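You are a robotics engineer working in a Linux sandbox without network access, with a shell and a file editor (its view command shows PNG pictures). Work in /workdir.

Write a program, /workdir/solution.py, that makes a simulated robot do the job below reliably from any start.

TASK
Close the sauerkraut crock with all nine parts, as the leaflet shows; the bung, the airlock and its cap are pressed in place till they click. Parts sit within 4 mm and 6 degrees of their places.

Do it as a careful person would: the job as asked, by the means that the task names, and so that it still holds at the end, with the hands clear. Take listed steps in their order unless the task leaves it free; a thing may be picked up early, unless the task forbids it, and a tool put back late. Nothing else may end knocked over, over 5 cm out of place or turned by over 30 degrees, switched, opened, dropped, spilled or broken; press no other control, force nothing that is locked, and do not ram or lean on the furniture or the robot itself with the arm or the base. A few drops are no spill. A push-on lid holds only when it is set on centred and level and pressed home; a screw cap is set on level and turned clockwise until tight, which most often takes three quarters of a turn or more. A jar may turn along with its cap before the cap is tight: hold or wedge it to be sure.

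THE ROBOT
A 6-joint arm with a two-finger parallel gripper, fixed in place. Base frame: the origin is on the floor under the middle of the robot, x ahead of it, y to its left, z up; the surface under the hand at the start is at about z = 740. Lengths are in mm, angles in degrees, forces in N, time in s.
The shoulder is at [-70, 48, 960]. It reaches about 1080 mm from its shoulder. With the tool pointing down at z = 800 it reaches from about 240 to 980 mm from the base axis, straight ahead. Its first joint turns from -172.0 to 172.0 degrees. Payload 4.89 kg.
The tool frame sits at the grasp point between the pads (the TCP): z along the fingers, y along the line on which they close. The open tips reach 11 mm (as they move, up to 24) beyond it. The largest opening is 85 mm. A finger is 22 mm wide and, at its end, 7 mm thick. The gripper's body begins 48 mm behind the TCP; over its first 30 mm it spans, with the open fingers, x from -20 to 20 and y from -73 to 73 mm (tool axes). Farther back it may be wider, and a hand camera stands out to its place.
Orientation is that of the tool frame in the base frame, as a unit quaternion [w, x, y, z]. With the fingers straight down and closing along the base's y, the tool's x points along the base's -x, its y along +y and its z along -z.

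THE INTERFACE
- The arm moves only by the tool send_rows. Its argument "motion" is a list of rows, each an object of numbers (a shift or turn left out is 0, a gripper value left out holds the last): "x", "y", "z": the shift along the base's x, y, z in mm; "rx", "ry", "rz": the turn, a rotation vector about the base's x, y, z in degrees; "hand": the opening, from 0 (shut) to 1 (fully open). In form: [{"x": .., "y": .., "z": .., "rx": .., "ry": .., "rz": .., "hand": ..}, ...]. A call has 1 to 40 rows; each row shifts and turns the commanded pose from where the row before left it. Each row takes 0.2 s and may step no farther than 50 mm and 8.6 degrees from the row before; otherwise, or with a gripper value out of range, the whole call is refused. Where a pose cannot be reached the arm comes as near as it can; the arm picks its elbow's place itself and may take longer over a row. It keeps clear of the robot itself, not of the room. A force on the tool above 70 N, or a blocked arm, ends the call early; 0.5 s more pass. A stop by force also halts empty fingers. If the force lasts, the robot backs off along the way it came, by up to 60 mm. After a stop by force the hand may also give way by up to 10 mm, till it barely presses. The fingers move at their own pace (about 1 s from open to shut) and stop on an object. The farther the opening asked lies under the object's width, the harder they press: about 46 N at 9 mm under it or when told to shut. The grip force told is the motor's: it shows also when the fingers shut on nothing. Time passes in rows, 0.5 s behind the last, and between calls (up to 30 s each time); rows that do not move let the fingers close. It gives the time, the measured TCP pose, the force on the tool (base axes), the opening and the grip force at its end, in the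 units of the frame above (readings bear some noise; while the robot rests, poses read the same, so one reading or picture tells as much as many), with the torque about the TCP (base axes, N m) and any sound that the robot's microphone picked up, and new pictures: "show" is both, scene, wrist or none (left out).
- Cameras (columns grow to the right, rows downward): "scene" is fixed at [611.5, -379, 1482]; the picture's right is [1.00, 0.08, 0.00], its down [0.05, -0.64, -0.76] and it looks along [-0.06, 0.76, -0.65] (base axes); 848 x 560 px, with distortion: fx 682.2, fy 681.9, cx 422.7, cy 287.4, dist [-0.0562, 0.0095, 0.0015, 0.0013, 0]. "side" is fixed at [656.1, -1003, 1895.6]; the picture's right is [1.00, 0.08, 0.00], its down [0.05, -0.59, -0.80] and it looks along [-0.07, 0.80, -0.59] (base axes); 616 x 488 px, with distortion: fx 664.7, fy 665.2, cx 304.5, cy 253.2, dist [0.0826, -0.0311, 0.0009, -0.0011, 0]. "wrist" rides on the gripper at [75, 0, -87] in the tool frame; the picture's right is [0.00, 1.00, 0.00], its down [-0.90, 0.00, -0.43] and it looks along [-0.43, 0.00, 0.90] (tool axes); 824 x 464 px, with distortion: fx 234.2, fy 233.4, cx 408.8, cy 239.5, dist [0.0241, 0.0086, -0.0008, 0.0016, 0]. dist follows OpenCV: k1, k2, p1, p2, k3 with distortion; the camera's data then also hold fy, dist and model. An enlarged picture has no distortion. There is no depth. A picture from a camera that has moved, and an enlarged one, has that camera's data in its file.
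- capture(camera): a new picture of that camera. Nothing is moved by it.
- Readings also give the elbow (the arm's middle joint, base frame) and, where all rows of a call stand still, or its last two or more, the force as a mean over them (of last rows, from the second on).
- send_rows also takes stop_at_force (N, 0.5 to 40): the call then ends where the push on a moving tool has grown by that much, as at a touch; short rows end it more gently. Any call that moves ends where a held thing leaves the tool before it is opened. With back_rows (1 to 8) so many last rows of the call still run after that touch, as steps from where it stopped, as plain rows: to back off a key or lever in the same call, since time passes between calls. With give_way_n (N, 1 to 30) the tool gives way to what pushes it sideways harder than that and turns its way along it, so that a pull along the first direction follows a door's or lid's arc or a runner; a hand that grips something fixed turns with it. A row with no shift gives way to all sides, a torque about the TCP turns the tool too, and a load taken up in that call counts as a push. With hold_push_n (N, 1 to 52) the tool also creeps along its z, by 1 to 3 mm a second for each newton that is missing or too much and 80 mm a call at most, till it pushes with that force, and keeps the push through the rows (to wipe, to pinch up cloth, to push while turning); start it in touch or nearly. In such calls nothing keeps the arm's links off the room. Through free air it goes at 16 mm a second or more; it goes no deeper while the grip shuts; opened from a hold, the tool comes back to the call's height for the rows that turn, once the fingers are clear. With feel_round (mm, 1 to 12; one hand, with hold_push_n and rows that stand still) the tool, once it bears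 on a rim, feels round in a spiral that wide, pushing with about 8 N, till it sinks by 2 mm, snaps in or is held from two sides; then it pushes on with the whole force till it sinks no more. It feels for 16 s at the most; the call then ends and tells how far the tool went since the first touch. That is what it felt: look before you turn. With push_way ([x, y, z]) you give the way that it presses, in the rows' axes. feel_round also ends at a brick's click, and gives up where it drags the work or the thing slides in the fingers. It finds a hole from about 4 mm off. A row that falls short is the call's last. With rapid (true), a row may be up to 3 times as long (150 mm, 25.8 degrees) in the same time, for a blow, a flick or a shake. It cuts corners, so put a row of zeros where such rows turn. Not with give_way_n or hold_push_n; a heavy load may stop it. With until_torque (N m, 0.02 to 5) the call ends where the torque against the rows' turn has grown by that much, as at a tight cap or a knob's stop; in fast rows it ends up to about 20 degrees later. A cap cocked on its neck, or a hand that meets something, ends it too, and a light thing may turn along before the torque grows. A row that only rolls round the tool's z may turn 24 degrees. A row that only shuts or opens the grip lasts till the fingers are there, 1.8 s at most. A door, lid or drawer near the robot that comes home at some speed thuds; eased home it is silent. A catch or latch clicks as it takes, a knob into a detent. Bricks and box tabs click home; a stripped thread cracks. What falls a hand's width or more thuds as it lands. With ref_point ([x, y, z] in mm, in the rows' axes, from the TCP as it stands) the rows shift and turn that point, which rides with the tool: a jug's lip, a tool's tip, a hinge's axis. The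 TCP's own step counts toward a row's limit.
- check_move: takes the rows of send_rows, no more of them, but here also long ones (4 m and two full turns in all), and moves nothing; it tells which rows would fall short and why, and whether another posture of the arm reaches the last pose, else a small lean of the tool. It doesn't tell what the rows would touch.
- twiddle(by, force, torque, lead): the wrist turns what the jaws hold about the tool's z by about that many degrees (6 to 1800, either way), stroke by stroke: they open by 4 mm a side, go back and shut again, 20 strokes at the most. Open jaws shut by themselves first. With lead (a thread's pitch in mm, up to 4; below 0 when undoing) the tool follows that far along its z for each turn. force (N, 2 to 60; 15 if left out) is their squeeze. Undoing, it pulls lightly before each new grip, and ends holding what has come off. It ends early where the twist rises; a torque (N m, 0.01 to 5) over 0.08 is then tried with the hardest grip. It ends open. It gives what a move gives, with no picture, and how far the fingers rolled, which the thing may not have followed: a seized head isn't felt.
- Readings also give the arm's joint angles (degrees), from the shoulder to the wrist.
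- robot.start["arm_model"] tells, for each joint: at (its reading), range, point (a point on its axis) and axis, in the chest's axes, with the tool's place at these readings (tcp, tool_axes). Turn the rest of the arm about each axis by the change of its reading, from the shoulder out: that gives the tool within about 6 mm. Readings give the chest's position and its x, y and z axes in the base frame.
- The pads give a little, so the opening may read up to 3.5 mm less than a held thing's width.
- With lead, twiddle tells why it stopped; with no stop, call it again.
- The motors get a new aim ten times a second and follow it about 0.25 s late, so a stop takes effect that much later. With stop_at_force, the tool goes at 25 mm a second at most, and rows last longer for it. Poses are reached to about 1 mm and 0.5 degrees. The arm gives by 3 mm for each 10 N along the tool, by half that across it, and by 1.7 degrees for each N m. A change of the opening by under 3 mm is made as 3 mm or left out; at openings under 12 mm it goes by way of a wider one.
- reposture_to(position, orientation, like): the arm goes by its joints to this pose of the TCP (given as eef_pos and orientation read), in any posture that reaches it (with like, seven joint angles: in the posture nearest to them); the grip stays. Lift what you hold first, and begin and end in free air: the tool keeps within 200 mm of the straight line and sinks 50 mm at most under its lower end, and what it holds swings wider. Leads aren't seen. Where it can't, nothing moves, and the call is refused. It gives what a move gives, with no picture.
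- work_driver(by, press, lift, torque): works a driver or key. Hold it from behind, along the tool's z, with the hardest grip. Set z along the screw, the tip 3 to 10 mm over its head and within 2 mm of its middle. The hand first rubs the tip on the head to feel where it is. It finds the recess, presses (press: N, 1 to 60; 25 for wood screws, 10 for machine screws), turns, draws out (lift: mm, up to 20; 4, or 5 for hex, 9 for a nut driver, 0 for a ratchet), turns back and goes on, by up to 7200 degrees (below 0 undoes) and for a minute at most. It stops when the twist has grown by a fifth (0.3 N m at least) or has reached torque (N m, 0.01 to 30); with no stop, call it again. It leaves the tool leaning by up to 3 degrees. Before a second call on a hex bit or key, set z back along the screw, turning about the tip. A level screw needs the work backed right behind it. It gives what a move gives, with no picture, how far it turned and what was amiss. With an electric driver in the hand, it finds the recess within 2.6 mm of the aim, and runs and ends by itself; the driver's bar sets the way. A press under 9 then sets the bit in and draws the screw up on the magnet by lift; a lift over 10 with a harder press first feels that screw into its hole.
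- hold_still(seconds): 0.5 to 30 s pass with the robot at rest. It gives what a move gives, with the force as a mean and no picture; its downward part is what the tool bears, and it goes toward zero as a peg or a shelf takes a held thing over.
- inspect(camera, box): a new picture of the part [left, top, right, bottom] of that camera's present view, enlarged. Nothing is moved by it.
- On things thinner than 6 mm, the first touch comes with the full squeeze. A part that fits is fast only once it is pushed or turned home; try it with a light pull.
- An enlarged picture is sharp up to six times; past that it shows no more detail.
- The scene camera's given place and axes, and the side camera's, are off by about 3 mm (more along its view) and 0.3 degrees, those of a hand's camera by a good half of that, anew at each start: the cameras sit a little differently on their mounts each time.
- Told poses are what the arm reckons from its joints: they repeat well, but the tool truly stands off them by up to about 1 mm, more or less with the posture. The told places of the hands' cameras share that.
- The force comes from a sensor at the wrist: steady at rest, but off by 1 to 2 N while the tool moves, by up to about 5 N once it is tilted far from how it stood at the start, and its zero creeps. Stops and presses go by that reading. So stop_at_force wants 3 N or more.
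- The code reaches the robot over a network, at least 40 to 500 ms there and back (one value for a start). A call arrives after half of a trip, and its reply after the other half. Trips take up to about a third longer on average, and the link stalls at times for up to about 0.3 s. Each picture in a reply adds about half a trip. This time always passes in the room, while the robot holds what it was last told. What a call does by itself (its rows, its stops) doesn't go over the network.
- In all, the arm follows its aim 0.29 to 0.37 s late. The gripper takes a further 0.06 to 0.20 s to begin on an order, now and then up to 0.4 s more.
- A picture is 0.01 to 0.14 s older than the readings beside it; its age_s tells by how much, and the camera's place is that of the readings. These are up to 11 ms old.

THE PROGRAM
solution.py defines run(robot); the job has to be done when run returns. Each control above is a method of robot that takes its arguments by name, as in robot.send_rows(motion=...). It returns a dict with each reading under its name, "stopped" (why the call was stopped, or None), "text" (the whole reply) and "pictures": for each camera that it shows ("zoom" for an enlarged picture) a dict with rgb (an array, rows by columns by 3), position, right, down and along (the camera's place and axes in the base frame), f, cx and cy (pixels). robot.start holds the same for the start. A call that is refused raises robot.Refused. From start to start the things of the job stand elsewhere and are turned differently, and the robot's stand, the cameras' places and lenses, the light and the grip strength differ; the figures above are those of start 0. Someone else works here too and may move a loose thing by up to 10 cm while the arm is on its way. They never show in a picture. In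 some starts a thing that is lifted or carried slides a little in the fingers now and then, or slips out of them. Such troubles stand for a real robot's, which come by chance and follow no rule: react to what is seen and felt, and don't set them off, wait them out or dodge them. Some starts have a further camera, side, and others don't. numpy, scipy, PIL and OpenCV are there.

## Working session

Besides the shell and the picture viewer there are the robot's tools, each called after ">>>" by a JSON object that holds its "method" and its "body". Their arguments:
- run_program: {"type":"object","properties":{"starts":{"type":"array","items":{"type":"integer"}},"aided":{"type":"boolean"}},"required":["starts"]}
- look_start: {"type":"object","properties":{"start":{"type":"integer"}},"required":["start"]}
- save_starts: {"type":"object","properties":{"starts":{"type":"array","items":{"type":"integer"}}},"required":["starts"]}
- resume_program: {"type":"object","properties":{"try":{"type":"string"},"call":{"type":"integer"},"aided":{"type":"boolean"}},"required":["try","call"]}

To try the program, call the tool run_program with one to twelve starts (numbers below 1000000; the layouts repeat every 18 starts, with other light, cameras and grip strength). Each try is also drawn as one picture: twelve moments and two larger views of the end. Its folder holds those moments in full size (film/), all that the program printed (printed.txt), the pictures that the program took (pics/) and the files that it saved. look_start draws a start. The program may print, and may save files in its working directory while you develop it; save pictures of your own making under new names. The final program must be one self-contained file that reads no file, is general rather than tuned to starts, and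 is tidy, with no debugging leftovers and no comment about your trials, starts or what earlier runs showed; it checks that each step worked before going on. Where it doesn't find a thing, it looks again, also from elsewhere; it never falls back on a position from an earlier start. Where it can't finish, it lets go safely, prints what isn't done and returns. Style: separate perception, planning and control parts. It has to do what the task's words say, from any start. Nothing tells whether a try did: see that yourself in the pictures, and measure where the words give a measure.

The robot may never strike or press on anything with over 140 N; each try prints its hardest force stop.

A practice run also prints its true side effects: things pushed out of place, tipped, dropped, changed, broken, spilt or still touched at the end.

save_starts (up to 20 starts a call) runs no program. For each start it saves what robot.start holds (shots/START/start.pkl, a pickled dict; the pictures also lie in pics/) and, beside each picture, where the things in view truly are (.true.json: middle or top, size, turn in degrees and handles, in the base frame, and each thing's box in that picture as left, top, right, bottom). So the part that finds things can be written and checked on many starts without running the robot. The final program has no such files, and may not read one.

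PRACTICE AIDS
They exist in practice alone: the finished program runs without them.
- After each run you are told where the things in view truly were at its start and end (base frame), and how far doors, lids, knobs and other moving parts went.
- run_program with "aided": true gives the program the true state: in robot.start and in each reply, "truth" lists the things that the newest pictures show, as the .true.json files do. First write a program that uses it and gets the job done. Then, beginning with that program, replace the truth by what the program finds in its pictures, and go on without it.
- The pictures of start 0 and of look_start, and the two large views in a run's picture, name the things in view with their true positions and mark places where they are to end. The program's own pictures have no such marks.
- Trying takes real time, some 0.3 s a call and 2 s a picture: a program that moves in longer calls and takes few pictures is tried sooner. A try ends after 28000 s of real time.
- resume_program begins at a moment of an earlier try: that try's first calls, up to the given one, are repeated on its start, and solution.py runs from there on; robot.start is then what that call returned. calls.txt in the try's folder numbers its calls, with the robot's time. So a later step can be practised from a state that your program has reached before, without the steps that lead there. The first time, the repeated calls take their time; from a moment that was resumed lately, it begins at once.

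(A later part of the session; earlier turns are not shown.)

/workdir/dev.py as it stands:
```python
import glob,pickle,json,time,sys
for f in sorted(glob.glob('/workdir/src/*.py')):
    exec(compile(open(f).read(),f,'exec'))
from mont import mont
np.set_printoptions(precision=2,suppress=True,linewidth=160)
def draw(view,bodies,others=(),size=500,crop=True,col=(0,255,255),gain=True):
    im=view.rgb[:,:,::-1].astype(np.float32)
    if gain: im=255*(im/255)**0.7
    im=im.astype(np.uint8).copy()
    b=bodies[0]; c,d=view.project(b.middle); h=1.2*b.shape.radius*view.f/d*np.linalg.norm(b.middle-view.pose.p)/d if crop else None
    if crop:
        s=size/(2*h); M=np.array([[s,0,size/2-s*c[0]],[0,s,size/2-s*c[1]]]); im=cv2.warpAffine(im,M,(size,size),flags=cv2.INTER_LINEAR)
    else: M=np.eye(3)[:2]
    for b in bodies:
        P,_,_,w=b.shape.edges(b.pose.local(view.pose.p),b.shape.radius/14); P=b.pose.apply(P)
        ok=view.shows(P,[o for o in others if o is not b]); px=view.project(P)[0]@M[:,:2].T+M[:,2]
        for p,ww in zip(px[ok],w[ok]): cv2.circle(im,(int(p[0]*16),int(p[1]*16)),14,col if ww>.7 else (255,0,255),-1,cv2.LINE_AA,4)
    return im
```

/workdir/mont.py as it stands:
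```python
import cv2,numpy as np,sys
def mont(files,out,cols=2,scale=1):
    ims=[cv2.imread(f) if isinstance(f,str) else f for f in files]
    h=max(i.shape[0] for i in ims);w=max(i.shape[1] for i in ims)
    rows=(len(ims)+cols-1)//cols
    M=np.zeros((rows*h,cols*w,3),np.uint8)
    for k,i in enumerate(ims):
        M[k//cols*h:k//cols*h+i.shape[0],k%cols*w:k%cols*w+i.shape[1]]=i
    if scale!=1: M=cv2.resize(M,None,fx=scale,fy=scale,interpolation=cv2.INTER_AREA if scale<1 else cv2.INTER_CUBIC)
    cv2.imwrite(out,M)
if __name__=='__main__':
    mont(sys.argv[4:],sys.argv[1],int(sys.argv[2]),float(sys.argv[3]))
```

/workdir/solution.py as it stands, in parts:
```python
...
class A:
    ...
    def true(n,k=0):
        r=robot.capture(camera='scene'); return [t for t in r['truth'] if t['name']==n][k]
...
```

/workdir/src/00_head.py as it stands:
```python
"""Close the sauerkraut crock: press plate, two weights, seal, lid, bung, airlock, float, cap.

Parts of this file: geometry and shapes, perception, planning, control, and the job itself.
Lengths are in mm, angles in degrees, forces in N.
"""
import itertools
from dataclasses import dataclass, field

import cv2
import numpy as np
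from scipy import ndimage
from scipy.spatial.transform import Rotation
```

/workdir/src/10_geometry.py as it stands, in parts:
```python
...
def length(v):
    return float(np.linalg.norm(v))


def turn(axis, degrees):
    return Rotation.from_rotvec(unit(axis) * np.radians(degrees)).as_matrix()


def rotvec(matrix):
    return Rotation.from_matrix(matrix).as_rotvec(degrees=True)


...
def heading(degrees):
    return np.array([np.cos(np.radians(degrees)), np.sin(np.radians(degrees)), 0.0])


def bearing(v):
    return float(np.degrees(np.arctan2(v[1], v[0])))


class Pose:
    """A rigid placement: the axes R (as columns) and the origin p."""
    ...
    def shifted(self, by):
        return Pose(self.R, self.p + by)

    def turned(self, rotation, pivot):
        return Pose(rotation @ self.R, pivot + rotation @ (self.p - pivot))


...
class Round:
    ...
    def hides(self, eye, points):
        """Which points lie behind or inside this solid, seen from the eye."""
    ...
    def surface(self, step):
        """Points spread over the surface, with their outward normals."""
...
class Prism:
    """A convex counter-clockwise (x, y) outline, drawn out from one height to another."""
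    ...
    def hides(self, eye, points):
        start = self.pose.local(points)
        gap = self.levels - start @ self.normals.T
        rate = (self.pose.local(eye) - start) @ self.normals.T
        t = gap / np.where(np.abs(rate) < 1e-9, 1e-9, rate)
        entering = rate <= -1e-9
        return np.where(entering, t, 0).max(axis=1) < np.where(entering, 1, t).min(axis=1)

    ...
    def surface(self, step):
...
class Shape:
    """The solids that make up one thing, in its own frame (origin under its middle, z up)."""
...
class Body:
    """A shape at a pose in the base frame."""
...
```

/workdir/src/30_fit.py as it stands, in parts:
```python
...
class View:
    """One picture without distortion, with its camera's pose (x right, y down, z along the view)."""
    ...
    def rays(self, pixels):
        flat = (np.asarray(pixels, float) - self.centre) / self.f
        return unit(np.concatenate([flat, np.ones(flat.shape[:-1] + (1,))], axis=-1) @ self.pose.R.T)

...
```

View /workdir/v/a.png

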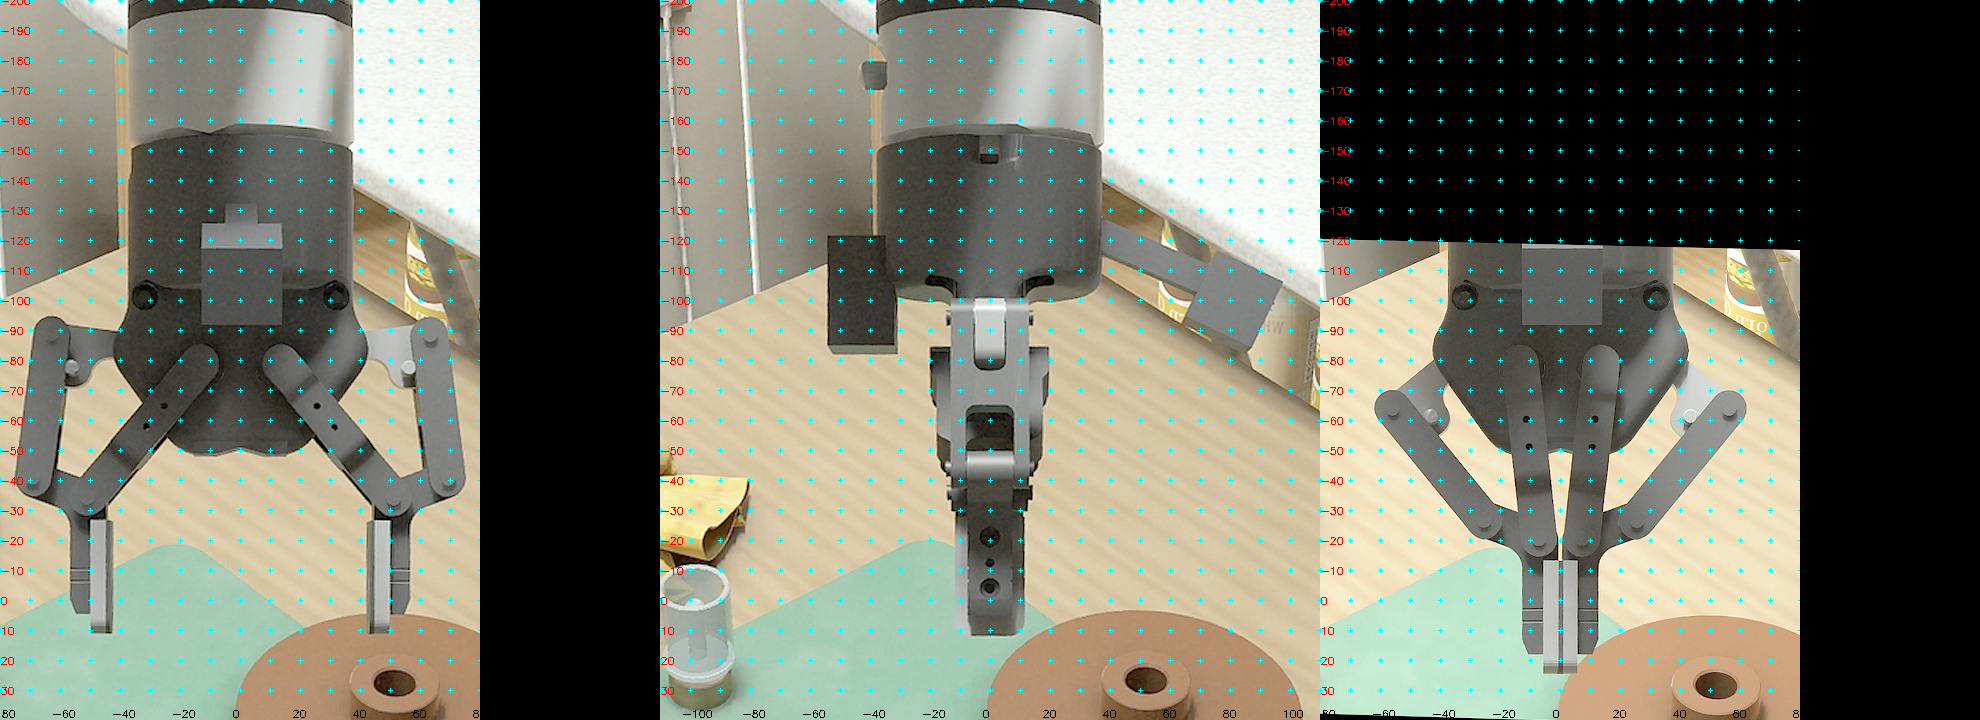

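```bash
cd /workdir
python3 - <<'E'
import json,glob,numpy as np
seen=set()
for s in range(18):
    T={}
    for f in glob.glob(f'shots/{s}/pics/*.true.json'):
        for t in json.load(open(f))['things']: T[t['name']]=t
    for n,t in T.items():
        if n not in seen and not any(k in n for k in('airlock','weight','lid','seal','plate','bung','sauer')): seen.add(n); print(s,t)
E
cat > src/25_robot.py <<'E'
# ======================================================================================
# The robot's own shape and reach
# ======================================================================================

FULL_OPENING = 85.0
PAD_LENGTH, PAD_HALF_WIDTH, PAD_THICKNESS = 37.5, 11.0, 7.0
FINGERS_DOWN = turn(Y, 180)


def tip_reach(opening):
    """How far the finger tips lie beyond the TCP; they swing forward as they close."""
    return float(np.sqrt(57.15 ** 2 - (opening / 2 - 4.9) ** 2) - 32.3)


def pad_boxes(opening):
    half, tip = opening / 2, tip_reach(opening)
    return [box((-PAD_HALF_WIDTH, side * half, tip - PAD_LENGTH), (PAD_HALF_WIDTH, side * (half + PAD_THICKNESS), tip))
            for side in (-1, 1)]


@functools.lru_cache(maxsize=None)
def hand_shape(opening):
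    half, tip = opening / 2, tip_reach(opening)
    knuckle = np.array([(half + 1, tip - 38), (half + 15, tip - 38), (half + 31, tip - 47),
                        (63 + 0.25 * half, -63 - 0.4 * half), (60, -78 - 0.4 * half), (7, -84)])
    solids = pad_boxes(opening)
    for side in (-1, 1):
        solids.append(box((-8, side * (half + 6), tip - 40), (8, side * (half + 13.7), tip - 6.5)))
        outline = cv2.convexHull(np.float32(knuckle * (side, 1)))[:, 0]
        solids.append(Prism(outline, -18, 18, Pose(np.column_stack([Y, Z, X]))))
    solids += [box((-15, -42, -100), (15, 42, -48)), rod((0, 0, -100), (0, 0, -200), 39),
               box((-55, -25, -122), (-30, 25, -83)), box((36, -6, -127), (70, 6, -103))]
    return Shape(solids, round_about_z=False)


@functools.lru_cache(maxsize=None)
def hand_points(opening):
    """Points on the hand, each with the room it needs: little at the tips, more toward the wrist."""
    solids = hand_shape(opening).solids + [box((63, -15, -119), (99, 15, -82))]
    points = np.vstack([solid.surface(5 if i < 2 else 14)[0] for i, solid in enumerate(solids)])
    return points, np.interp(tip_reach(opening) - points[:, 2], (10, 40, 100), (1.0, 3.0, 8.0))


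class Kinematics:
    """The arm in its working posture: elbow up, wrist out. Joints are numbered from 0, at the base."""

    def __init__(self, start):
        model = start["arm_model"]
        moving = [i for i, axis in enumerate(model["axis"]) if length(axis) > 0.5]
        points = np.array(model["point"])[moving] + start["chest position"]
        axes = np.array(model["axis"])[moving]
        self.limits = np.array(model["range"])[moving]
        self.base = points[0]
        self.sideways = (points - self.base) @ axes[1]
        self.upper, self.fore = (length(np.cross(points[i + 1] - points[i], axes[1])) for i in (1, 2))
        self.wrist = -(points[5] - points[4]) @ axes[4]
        self.hand = (np.add(model["tcp"], start["chest position"]) - points[4]) @ axes[5]

    def joints(self, tool, spare=8.0):
        """Joint angles for a tool pose, or None if it lacks `spare` mm of reach or is near a joint's end."""
        x, z = tool.R[:, 0], tool.R[:, 2]
        centre = tool.p - self.hand * z - self.base
        distance = math.hypot(centre[0], centre[1])
        if distance < self.sideways[4] + 60:
            return None
        q0 = math.atan2(centre[1], centre[0]) - math.asin(self.sideways[4] / distance)
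        out, side = np.array([math.cos(q0), math.sin(q0), 0]), np.array([-math.sin(q0), math.cos(q0), 0])
        q4 = math.acos(np.clip(z @ side, -1, 1))
        pitch = math.atan2(-z @ out, -z[2])
        link = math.cos(pitch) * out - math.sin(pitch) * Z
        radial, height = (centre - self.wrist * link) @ out, centre[2] - self.wrist * link[2]
        span = math.hypot(radial, height)
        if not 250 < span < self.upper + self.fore - spare or abs(q4 - math.pi / 2) > 1.15:
            return None
        q2 = math.acos((span ** 2 - self.upper ** 2 - self.fore ** 2) / (2 * self.upper * self.fore))
        q1 = math.atan2(radial, height) - math.atan2(self.fore * math.sin(q2), self.upper + self.fore * math.cos(q2))
        q5 = math.atan2(tool.R[:, 1] @ link, -x @ link)
        q = np.degrees([q0, q1, q2, q1 + q2 - pitch, q4, q5])
        return q if np.all((q > self.limits[:, 0] + spare / 2) & (q < self.limits[:, 1] - spare / 2)) else None

    def wrist_angles(self, tool):
        """The tool's attitude as pitch (toward the base), sideways swing and roll."""
        q = self.joints(tool, spare=-10 * (self.joints(tool, 0) is None))
        return np.array([q[1] + q[2] - q[3], q[4], q[5]])

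    def pose(self, position, angles):
        pitch, swing_angle, roll = angles
        offset = self.sideways[4] + self.hand * math.cos(math.radians(swing_angle))
        away = np.subtract(position, self.base)[:2]
        q0 = bearing(away) - math.degrees(math.asin(np.clip(offset / length(away), -1, 1)))
        axes = Rotation.from_euler("ZYXZ", [q0, pitch, 90 - swing_angle, -roll], degrees=True).as_matrix()
        return Pose(axes @ FINGERS_DOWN, position)

    def links(self, tool):
        """The arm's links as (from, to, radius)."""
        q0, q1, q2, q3 = self.joints(tool, 0)[:4]
        out, side = heading(q0), heading(q0 + 90)

        def direction(angle):
            return math.cos(math.radians(angle)) * Z + math.sin(math.radians(angle)) * out

        elbow = self.base + self.upper * direction(q1)
        wrist = elbow + self.fore * direction(q1 + q2)
        link, wide = direction(q1 + q2 - q3 + 90), self.sideways[4] * side
        centre = wrist + wide + self.wrist * link
        return [(self.base + wide, elbow + wide, 58), (elbow - 30 * side, elbow + 1.3 * wide, 62), (elbow, wrist, 44),
                (wrist - 30 * side, wrist + wide, 44), (wrist + wide - 35 * link, centre, 44),
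                (centre - 35 * tool.axis, centre + 60 * tool.axis, 44)]

    def bodies(self, tool, opening):
        """The hand and the arm, as things that hide others."""
        found = [Body(hand_shape(round(opening)), tool)]
        if self.joints(tool, 0) is not None:
            found += [Body(Shape([rod(a, b, r)]), Pose()) for a, b, r in self.links(tool)]
        return found


E
sed -i 's/^import itertools/import functools\nimport itertools\nimport math/' src/00_head.py
cat > t1.py <<'E'
from dev import *
import re
st=pickle.load(open('shots/4/start.pkl','rb')); K=Kinematics(st); print(vars(K))
def P(r): q=r['orientation']; return Pose(Rotation.from_quat([*q[1:],q[0]]).as_matrix(),r['eef_pos'])
print(K.joints(P(st)),st['joint angles'])
print(K.joints(P(dict(eef_pos=[221.0, 834.9, 929.8],orientation=[-0.002, 0.927, -0.375, 0.0]))),[70.0, 55.1, 0.0, 39.6, 94.8, 90.0, -65.8])
m=st['arm_model']; rng=np.random.default_rng(0)
for k in range(4):
    d=rng.uniform(-35,35,7); d[2]=0; d[6]*=4; T=Pose()
    for i in range(7):
        if i!=2: T=T@Pose().turned(turn(m['axis'][i],d[i]),np.array(m['point'][i]))
    tool=(T@Pose(np.array(m['tool_axes']).T,m['tcp'])).shifted(st['chest position'])
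    q=K.joints(tool); print(q,np.delete(m['at']+d,2))
    if q is not None: b=K.pose(tool.p,K.wrist_angles(tool)); print(rotvec(b.R@tool.R.T))
print(len(hand_points(40)[0]))
L=pickle.load(open('runs/005_start4/log.pkl','rb')); ims=[]
for i in (15,17,22,21):
    l=L[i]; v=View(l['cam'],l['pic']); b=Body(hand_shape(round(l['w'])),Pose(l['R'],l['p']))
    im=v.rgb[:,:,::-1].copy(); yy,xx=np.mgrid[:im.shape[0]:4,:im.shape[1]:4]; pts=v.pose.p+v.rays(np.c_[xx.ravel(),yy.ravel()])*(400 if l['cam']=='wrist' else 1500)
    h=b.hides(v.pose.p,pts)
    for x,y in zip(xx.ravel()[h],yy.ravel()[h]): im[y,x]=(0,255,255)
    ims.append(im)
mont(ims,'v/a.png',2,.8)
E
python3 t1.py
```

```text
1 {'name': 'yellow t-shirt', 'centre': [925.0, 81.0, 772.0], 'corners': [[960.0, -27.0, 744.0], [974.0, 197.0, 748.0], [886.0, 182.0, 742.0], [904.0, -40.0, 744.0]], 'top_z': 851.0, 'own_corners': [[984.0, 28.0, 741.0], [927.0, 73.0, 741.0], [959.0, 185.0, 741.0], [909.0, -12.0, 741.0]], 'lies_open': 0.2, 'neck': [881.0, 156.0, 745.0], 'box': [531, 117, 648, 186]}
6 {'name': 'green work board', 'centre': [580.0, 467.0, 754.0], 'size': [840.0, 280.0, 28.0], 'yaw': -45.0, 'tilt': 0, 'foot_top_z': [740.0, 768.0], 'box': [205, 200, 545, 485]}
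11 {'name': 'crock leaflet', 'centre': [509.0, 806.0, 873.0], 'size': [420.0, 193.0, 265.0], 'yaw': -45.0, 'tilt': 0, 'foot_top_z': [740.0, 1005.0], 'box': [447, 92, 619, 293]}
{'limits': array([[-170.,  170.],
       [ -95.,  112.],
       [   2.,  164.],
       [ -66.,  273.],
       [-170.,  170.],
       [-175.,  175.]]), 'base': array([ 60. ,  -0.1, 960. ]), 'sideways': array([  0.  , 137.96,   6.98,   7.01, 134.01, 133.92]), 'upper': 425.0529908533693, 'fore': 392.10356114288794, 'wrist': np.float64(100.02733999999997), 'hand': np.float64(242.0336399999999)}
[ -5.97   7.17  93.6  100.77  90.    -5.97] [-6.0, 7.2, 0.0, 93.6, 100.7, 90.0, -6.0]
[ 70.02  54.96  39.81  95.    90.01 -65.93] [70.0, 55.1, 0.0, 39.6, 94.8, 90.0, -65.8]
[  3.6   -8.94  59.75 122.66 118.91  23.86] [  3.61  -8.92  59.72 122.64 118.91  23.86]Traceback (most recent call last):
  File "/workdir/t1.py", line 14, in <module>
    if q is not None: b=K.pose(tool.p,K.wrist_angles(tool)); print(rotvec(b.R@tool.R.T))
                        ~~~~~~^^^^^^^^^^^^^^^^^^^^^^^^^^^^^
  File "/workdir/src/25_robot.py", line 91, in pose
    axes = Rotation.from_euler("ZYXZ", [q0, pitch, 90 - swing_angle, -roll], degrees=True).as_matrix()
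           ~~~~~~~~~~~~~~~~~~~^^^^^^^^^^^^^^^^^^^^^^^^^^^^^^^^^^^^^^^^^^^^^^^^^^^^^^^^^^^^
  File "scipy/spatial/transform/_rotation.pyx", line 1413, in scipy.spatial.transform._rotation.Rotation.from_euler
ValueError: Expected axis specification to be a non-empty string of upto 3 characters, got ZYXZ
```

View /workdir/v/a.png

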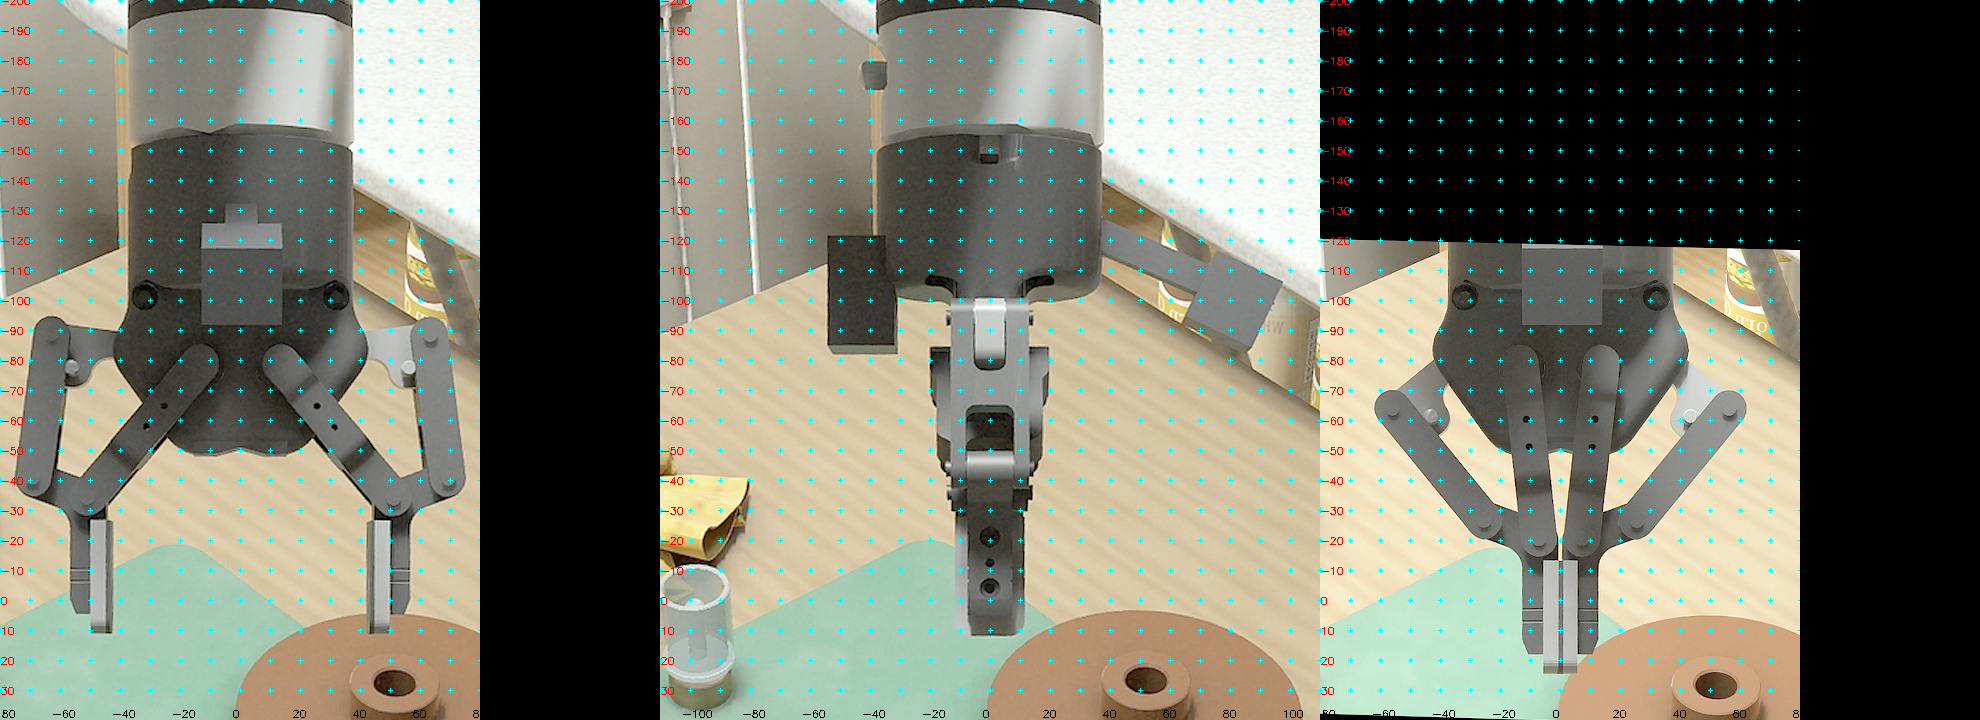

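```bash
cd /workdir && ls -la . src runs && cat src/00_head.py src/10_geometry.py
```

```text
.:
total 80
drwxr-xr-x  8 agent agent 4096 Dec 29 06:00 .
drwxr-xr-x 22 root  root  4096 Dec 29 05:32 ..
-rw-r--r--  1 agent agent 1066 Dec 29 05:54 dev.py
-rw-r--r--  1 agent agent 2281 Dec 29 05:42 explib.py
-rw-r--r--  1 agent agent 2133 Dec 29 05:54 geo.py
-rw-r--r--  1 agent agent 1252 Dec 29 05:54 geo2.py
-rw-r--r--  1 agent agent 1935 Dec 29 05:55 geo3.py
-rw-r--r--  1 agent agent 2555 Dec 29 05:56 geo4.py
-rw-r--r--  1 agent agent  745 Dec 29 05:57 geo5.py
-rw-r--r--  1 agent agent  612 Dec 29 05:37 mont.py
drwxr-xr-x  2 agent agent 4096 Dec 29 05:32 pics
drwxr-xr-x  6 agent agent 4096 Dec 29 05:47 runs
drwxr-xr-x 20 agent agent 4096 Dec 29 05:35 shots
-rw-r--r--  1 agent agent 4448 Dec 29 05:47 solution.py
drwxr-xr-x  2 agent agent 4096 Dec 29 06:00 src
drwxr-xr-x  3 agent agent 4096 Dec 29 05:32 start0
-rw-r--r--  1 agent agent 1364 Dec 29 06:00 t1.py
drwxr-xr-x  2 agent agent 4096 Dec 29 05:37 v

runs:
total 24
drwxr-xr-x 6 agent agent 4096 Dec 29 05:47 .
drwxr-xr-x 8 agent agent 4096 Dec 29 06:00 ..
drwxr-xr-x 4 agent agent 4096 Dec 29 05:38 002_start4
drwxr-xr-x 4 agent agent 4096 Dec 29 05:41 003_start15
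drwxr-xr-x 4 agent agent 4096 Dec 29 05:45 004_start15
drwxr-xr-x 4 agent agent 4096 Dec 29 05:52 005_start4

src:
total 52
drwxr-xr-x 2 agent agent  4096 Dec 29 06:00 .
drwxr-xr-x 8 agent agent  4096 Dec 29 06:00 ..
-rw-r--r-- 1 agent agent   433 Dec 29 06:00 00_head.py
-rw-r--r-- 1 agent agent 13368 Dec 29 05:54 10_geometry.py
-rw-r--r-- 1 agent agent  2154 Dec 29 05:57 20_shapes.py
-rw-r--r-- 1 agent agent  6069 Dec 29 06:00 25_robot.py
-rw-r--r-- 1 agent agent  9085 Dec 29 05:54 30_fit.py
"""Close the sauerkraut crock: press plate, two weights, seal, lid, bung, airlock, float, cap.

Parts of this file: geometry and shapes, perception, planning, control, and the job itself.
Lengths are in mm, angles in degrees, forces in N.
"""
import functools
import itertools
import math
from dataclasses import dataclass, field

import cv2
import numpy as np
from scipy import ndimage
from scipy.spatial.transform import Rotation

# ======================================================================================
# Geometry
# ======================================================================================

X, Y, Z = np.eye(3)


def unit(v):
    v = np.asarray(v, float)
    return v / np.maximum(np.linalg.norm(v, axis=-1, keepdims=True), 1e-12)


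def length(v):
    return float(np.linalg.norm(v))


def turn(axis, degrees):
    return Rotation.from_rotvec(unit(axis) * np.radians(degrees)).as_matrix()


def rotvec(matrix):
    return Rotation.from_matrix(matrix).as_rotvec(degrees=True)


def angle_between(a, b):
    return float(np.degrees(np.arctan2(length(np.cross(a, b)), np.dot(a, b))))


def swing(a, b):
    """The shortest turn that takes direction a to direction b."""
    axis = np.cross(a, b)
    if length(axis) < 1e-9:
        axis = np.cross(a, X if abs(unit(a)[0]) < 0.9 else Y)
    return turn(axis, angle_between(a, b))


def heading(degrees):
    return np.array([np.cos(np.radians(degrees)), np.sin(np.radians(degrees)), 0.0])


def bearing(v):
    return float(np.degrees(np.arctan2(v[1], v[0])))


class Pose:
    """A rigid placement: the axes R (as columns) and the origin p."""

    def __init__(self, R=None, p=(0, 0, 0)):
        self.R = np.eye(3) if R is None else np.array(R, float)
        self.p = np.array(p, float)

    def __matmul__(self, other):
        return Pose(self.R @ other.R, self.apply(other.p))

    @property
    def axis(self):
        return self.R[:, 2]

    def inverse(self):
        return Pose(self.R.T, -self.R.T @ self.p)

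    def apply(self, points):
        return np.asarray(points, float) @ self.R.T + self.p

    def local(self, points):
        return (np.asarray(points, float) - self.p) @ self.R

    def shifted(self, by):
        return Pose(self.R, self.p + by)

    def turned(self, rotation, pivot):
        return Pose(rotation @ self.R, pivot + rotation @ (self.p - pivot))


def twist(values):
    """The pose for a small shift (three values, mm) and turn (three values, radians)."""
    return Pose(Rotation.from_rotvec(values[3:]).as_matrix(), values[:3])


def along_axis(height):
    return Pose(p=(0, 0, height))


class Round:
    """A solid of revolution about its z, from a closed counter-clockwise (radius, height) outline."""

    def __init__(self, outline, pose=None, faint=(), ends=True):
        self.outline = np.array(outline, float)
        self.pose = pose or Pose()
        self.run = np.roll(self.outline, -1, axis=0) - self.outline
        self.normal = unit(np.c_[self.run[:, 1], -self.run[:, 0]])
        self.circles = [i for i, (r, _) in enumerate(self.outline) if ends and r > 0 and i not in faint]

    def edges(self, eye, step):
        """Points, tangents, outward directions and weights of the edges that face the eye."""
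        eye = self.pose.local(eye)
        found = []
        for i in self.circles:
            r, z = self.outline[i]
            count = int(np.clip(2 * np.pi * r / step, 16, 120))
            a = (np.arange(count) + 0.37 * i) * 2 * np.pi / count
            radial = np.c_[np.cos(a), np.sin(a), np.zeros(count)]
            points = r * radial + z * Z
            sides = [n[0] * radial + n[1] * Z for n in (self.normal[i - 1], self.normal[i])]
            facing = sum((np.sum((eye - points) * side, axis=1) > 0).astype(int) for side in sides)
            weight = np.array([0.0, 1.0, 0.5])[facing]
            found.append((points, np.cross(Z, radial), unit(sides[0] + sides[1]), weight))
        for (r, z), run, (nr, nz) in zip(self.outline, self.run, self.normal):
            if length(run) < 3 or nr < 0.5 or r <= 0:
                continue
            cosine = (nr * r + nz * (z - eye[2])) / max(nr * np.hypot(*eye[:2]), 1e-9)
            if abs(cosine) >= 1:
                continue
            count = int(np.clip(length(run) / step, 2, 30))
            t = ((np.arange(count) + 0.5) / count)[:, None]
            for sign in (-1, 1):
                radial = heading(bearing(eye) + sign * np.degrees(np.arccos(cosine)))
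                line = run[0] * radial + run[1] * Z
                ones = np.ones((count, 1))
                found.append((r * radial + z * Z + t * line, ones * unit(line),
                              ones * (nr * radial + nz * Z), ones[:, 0]))
        return _gathered(found, self.pose)

    def hides(self, eye, points):
        """Which points lie behind or inside this solid, seen from the eye."""
        start = self.pose.local(points)
        ray = self.pose.local(eye) - start
        (r0, z0), (dr, dz) = self.outline.T[:, None, :], self.run.T[:, None, :]
        sx, sy, sz = start.T[:, :, None]
        rx, ry, rz = ray.T[:, :, None]
        flat = np.abs(dz) < 1e-6
        with np.errstate(all="ignore"):
            t = (z0 - sz) / rz
            radius = np.hypot(sx + t * rx, sy + t * ry)
            hit = flat & (t > 0) & (t < 1) & ((radius - r0) * (radius - r0 - dr) < 0)
            slope = dr / np.where(flat, 1, dz)
            r_start, r_rate = r0 + slope * (sz - z0), slope * rz
            a = rx ** 2 + ry ** 2 - r_rate ** 2
            b = sx * rx + sy * ry - r_start * r_rate
            root = np.sqrt(b ** 2 - a * (sx ** 2 + sy ** 2 - r_start ** 2))
            for t in ((-b - root) / a, (-b + root) / a):
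                z = sz + t * rz
                hit |= ~flat & (t > 0) & (t < 1) & ((z - z0) * (z - z0 - dz) < 0)
        return hit.any(axis=1)

    def distance(self, points):
        """Distance from the surface, negative inside."""
        local = self.pose.local(points)
        q = np.c_[np.hypot(local[:, 0], local[:, 1]), local[:, 2]]
        return _polygon_distance(q, self.outline, self.run, (self.outline[:, 0] > 0) | (self.run[:, 0] > 0))

    def surface(self, step):
        """Points spread over the surface, with their outward normals."""
        points, normals = [], []
        for corner, run, (nr, nz) in zip(self.outline, self.run, self.normal):
            for t in np.arange(0, 1, 1 / np.ceil(length(run) / step)):
                r, z = corner + t * run
                if r > 0:
                    a = np.linspace(0, 2 * np.pi, int(max(12, 2 * np.pi * r / step)), endpoint=False)
                    radial = np.c_[np.cos(a), np.sin(a), 0 * a]
                    points.append(r * radial + z * Z)
                    normals.append(nr * radial + nz * Z)
        return self.pose.apply(np.vstack(points)), np.vstack(normals) @ self.pose.R.T


class Prism:
    """A convex counter-clockwise (x, y) outline, drawn out from one height to another."""

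    def __init__(self, outline, bottom, top, pose=None):
        self.outline = np.array(outline, float)
        self.bottom, self.top = bottom, top
        self.pose = pose or Pose()
        self.run = np.roll(self.outline, -1, axis=0) - self.outline
        self.sides = unit(np.c_[self.run[:, 1], -self.run[:, 0], np.zeros(len(self.run))])
        self.normals = np.vstack([self.sides, Z, -Z])
        self.levels = np.r_[np.sum(self.sides[:, :2] * self.outline, axis=1), top, -bottom]

    def edges(self, eye, step):
        eye = self.pose.local(eye)
        facing = (self.normals @ eye > self.levels).astype(int)
        count = len(self.outline)
        found = []

        def add(start, line, first, second):
            n = int(max(1, round(length(line) / step)))
            ones = np.ones((n, 1))
            crease = 0.5 if self.normals[first] @ self.normals[second] < 0.7 else 0.0
            weight = (0.0, 1.0, crease)[facing[first] + facing[second]]
            found.append((start + ((np.arange(n) + 0.5) / n)[:, None] * line, ones * unit(line),
                          ones * unit(self.normals[first] + self.normals[second]), weight * ones[:, 0]))

        for i, (corner, run) in enumerate(zip(self.outline, self.run)):
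            add(np.r_[corner, self.top], np.r_[run, 0], i, count)
            add(np.r_[corner, self.bottom], np.r_[run, 0], i, count + 1)
            add(np.r_[corner, self.bottom], (self.top - self.bottom) * Z, i, (i - 1) % count)
        return _gathered(found, self.pose)

    def hides(self, eye, points):
        start = self.pose.local(points)
        gap = self.levels - start @ self.normals.T
        rate = (self.pose.local(eye) - start) @ self.normals.T
        t = gap / np.where(np.abs(rate) < 1e-9, 1e-9, rate)
        entering = rate <= -1e-9
        return np.where(entering, t, 0).max(axis=1) < np.where(entering, 1, t).min(axis=1)

    def distance(self, points):
        local = self.pose.local(points)
        across = _polygon_distance(local[:, :2], self.outline, self.run, slice(None))
        upward = np.maximum(local[:, 2] - self.top, self.bottom - local[:, 2])
        return np.hypot(np.maximum(across, 0), np.maximum(upward, 0)) + np.minimum(np.maximum(across, upward), 0)

    def surface(self, step):
        points, normals = [], []
        middle = self.outline.mean(axis=0)
        heights = np.linspace(self.bottom, self.top, int(np.ceil((self.top - self.bottom) / step)) + 1)
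        for corner, run, side in zip(self.outline, self.run, self.sides):
            for t in np.arange(0, 1, 1 / np.ceil(length(run) / step)):
                rim = corner + t * run
                points += [np.r_[rim, z] for z in heights]
                normals += [side] * len(heights)
                for s in np.arange(0, 1, 1 / np.ceil(length(rim - middle) / step))[1:]:
                    points += [np.r_[rim + s * (middle - rim), z] for z in (self.top, self.bottom)]
                    normals += [Z, -Z]
        return self.pose.apply(points), np.array(normals) @ self.pose.R.T


def box(low, high, pose=None):
    (x0, y0, z0), (x1, y1, z1) = np.minimum(low, high), np.maximum(low, high)
    return Prism([(x0, y0), (x1, y0), (x1, y1), (x0, y1)], z0, z1, pose)


def rod(start, end, radius):
    span = np.subtract(end, start, dtype=float)
    size = length(span)
    return Round([(0, 0), (radius, 0), (radius, size), (0, size)], Pose(swing(Z, span), start), ends=False)


def _gathered(found, pose):
    if not found:
        return np.zeros((0, 3)), np.zeros((0, 3)), np.zeros((0, 3)), np.zeros(0)
    points, tangents, outward, weight = (np.concatenate(column) for column in zip(*found))
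    keep = weight > 0
    return pose.apply(points[keep]), tangents[keep] @ pose.R.T, outward[keep] @ pose.R.T, weight[keep]


def _polygon_distance(points, corners, runs, bounding):
    offset = points[:, None, :] - corners
    t = np.clip(np.sum(offset * runs, axis=2) / np.sum(runs ** 2, axis=1), 0, 1)
    gap = np.linalg.norm(offset - t[:, :, None] * runs, axis=2)[:, bounding].min(axis=1)
    with np.errstate(all="ignore"):
        share = offset[:, :, 1] / runs[:, 1]
        crossings = ((offset[:, :, 1] < 0) != (offset[:, :, 1] < runs[:, 1])) & (offset[:, :, 0] < share * runs[:, 0])
    return np.where(crossings.sum(axis=1) % 2 == 1, -gap, gap)


class Shape:
    """The solids that make up one thing, in its own frame (origin under its middle, z up)."""

    def __init__(self, solids, round_about_z=True):
        self.solids = solids
        self.is_round = round_about_z
        points = np.vstack([solid.surface(25)[0] for solid in solids])
        self.middle = (points.min(axis=0) + points.max(axis=0)) / 2
        self.radius = float(np.linalg.norm(points - self.middle, axis=1).max())
        self.height = float(points[:, 2].max())
        self._skin = None

    def edges(self, eye, step):
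        points, tangents, outward, weight = (
            np.concatenate(column) for column in zip(*(solid.edges(eye, step) for solid in self.solids)))
        seen = ~self.hides(eye, points + 0.12 * outward)
        return points[seen], tangents[seen], outward[seen], weight[seen]

    def hides(self, eye, points):
        return np.any([solid.hides(eye, points) for solid in self.solids], axis=0)

    def distance(self, points):
        return np.min([solid.distance(points) for solid in self.solids], axis=0)

    @property
    def skin(self):
        if self._skin is None:
            pieces = [solid.surface(np.clip(self.radius / 6, 4, 11)) for solid in self.solids]
            self._skin = tuple(np.vstack(column) for column in zip(*pieces))
        return self._skin


@dataclass
class Body:
    """A shape at a pose in the base frame."""
    shape: Shape
    pose: Pose

    @property
    def middle(self):
        return self.pose.apply(self.shape.middle)

    @property
    def tilt(self):
        return angle_between(self.pose.axis, Z)

    @property
    def points(self):
        return self.pose.apply(self.shape.skin[0])

    def at(self, pose):
        return Body(self.shape, pose)

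    def hides(self, eye, points):
        ray = unit(points - eye)
        offset = self.middle - eye
        near = offset @ offset - (ray @ offset) ** 2 < self.shape.radius ** 2
        hidden = np.zeros(len(points), bool)
        if near.any():
            hidden[near] = self.shape.hides(self.pose.local(eye), self.pose.local(points[near]))
        return hidden

    def distance(self, points, within=60.0):
        """Distance of points from the body; exact where it is under `within`."""
        gap = np.linalg.norm(points - self.middle, axis=1) - self.shape.radius
        near = gap < within
        if near.any():
            gap[near] = self.shape.distance(self.pose.local(points[near]))
        return gap
```

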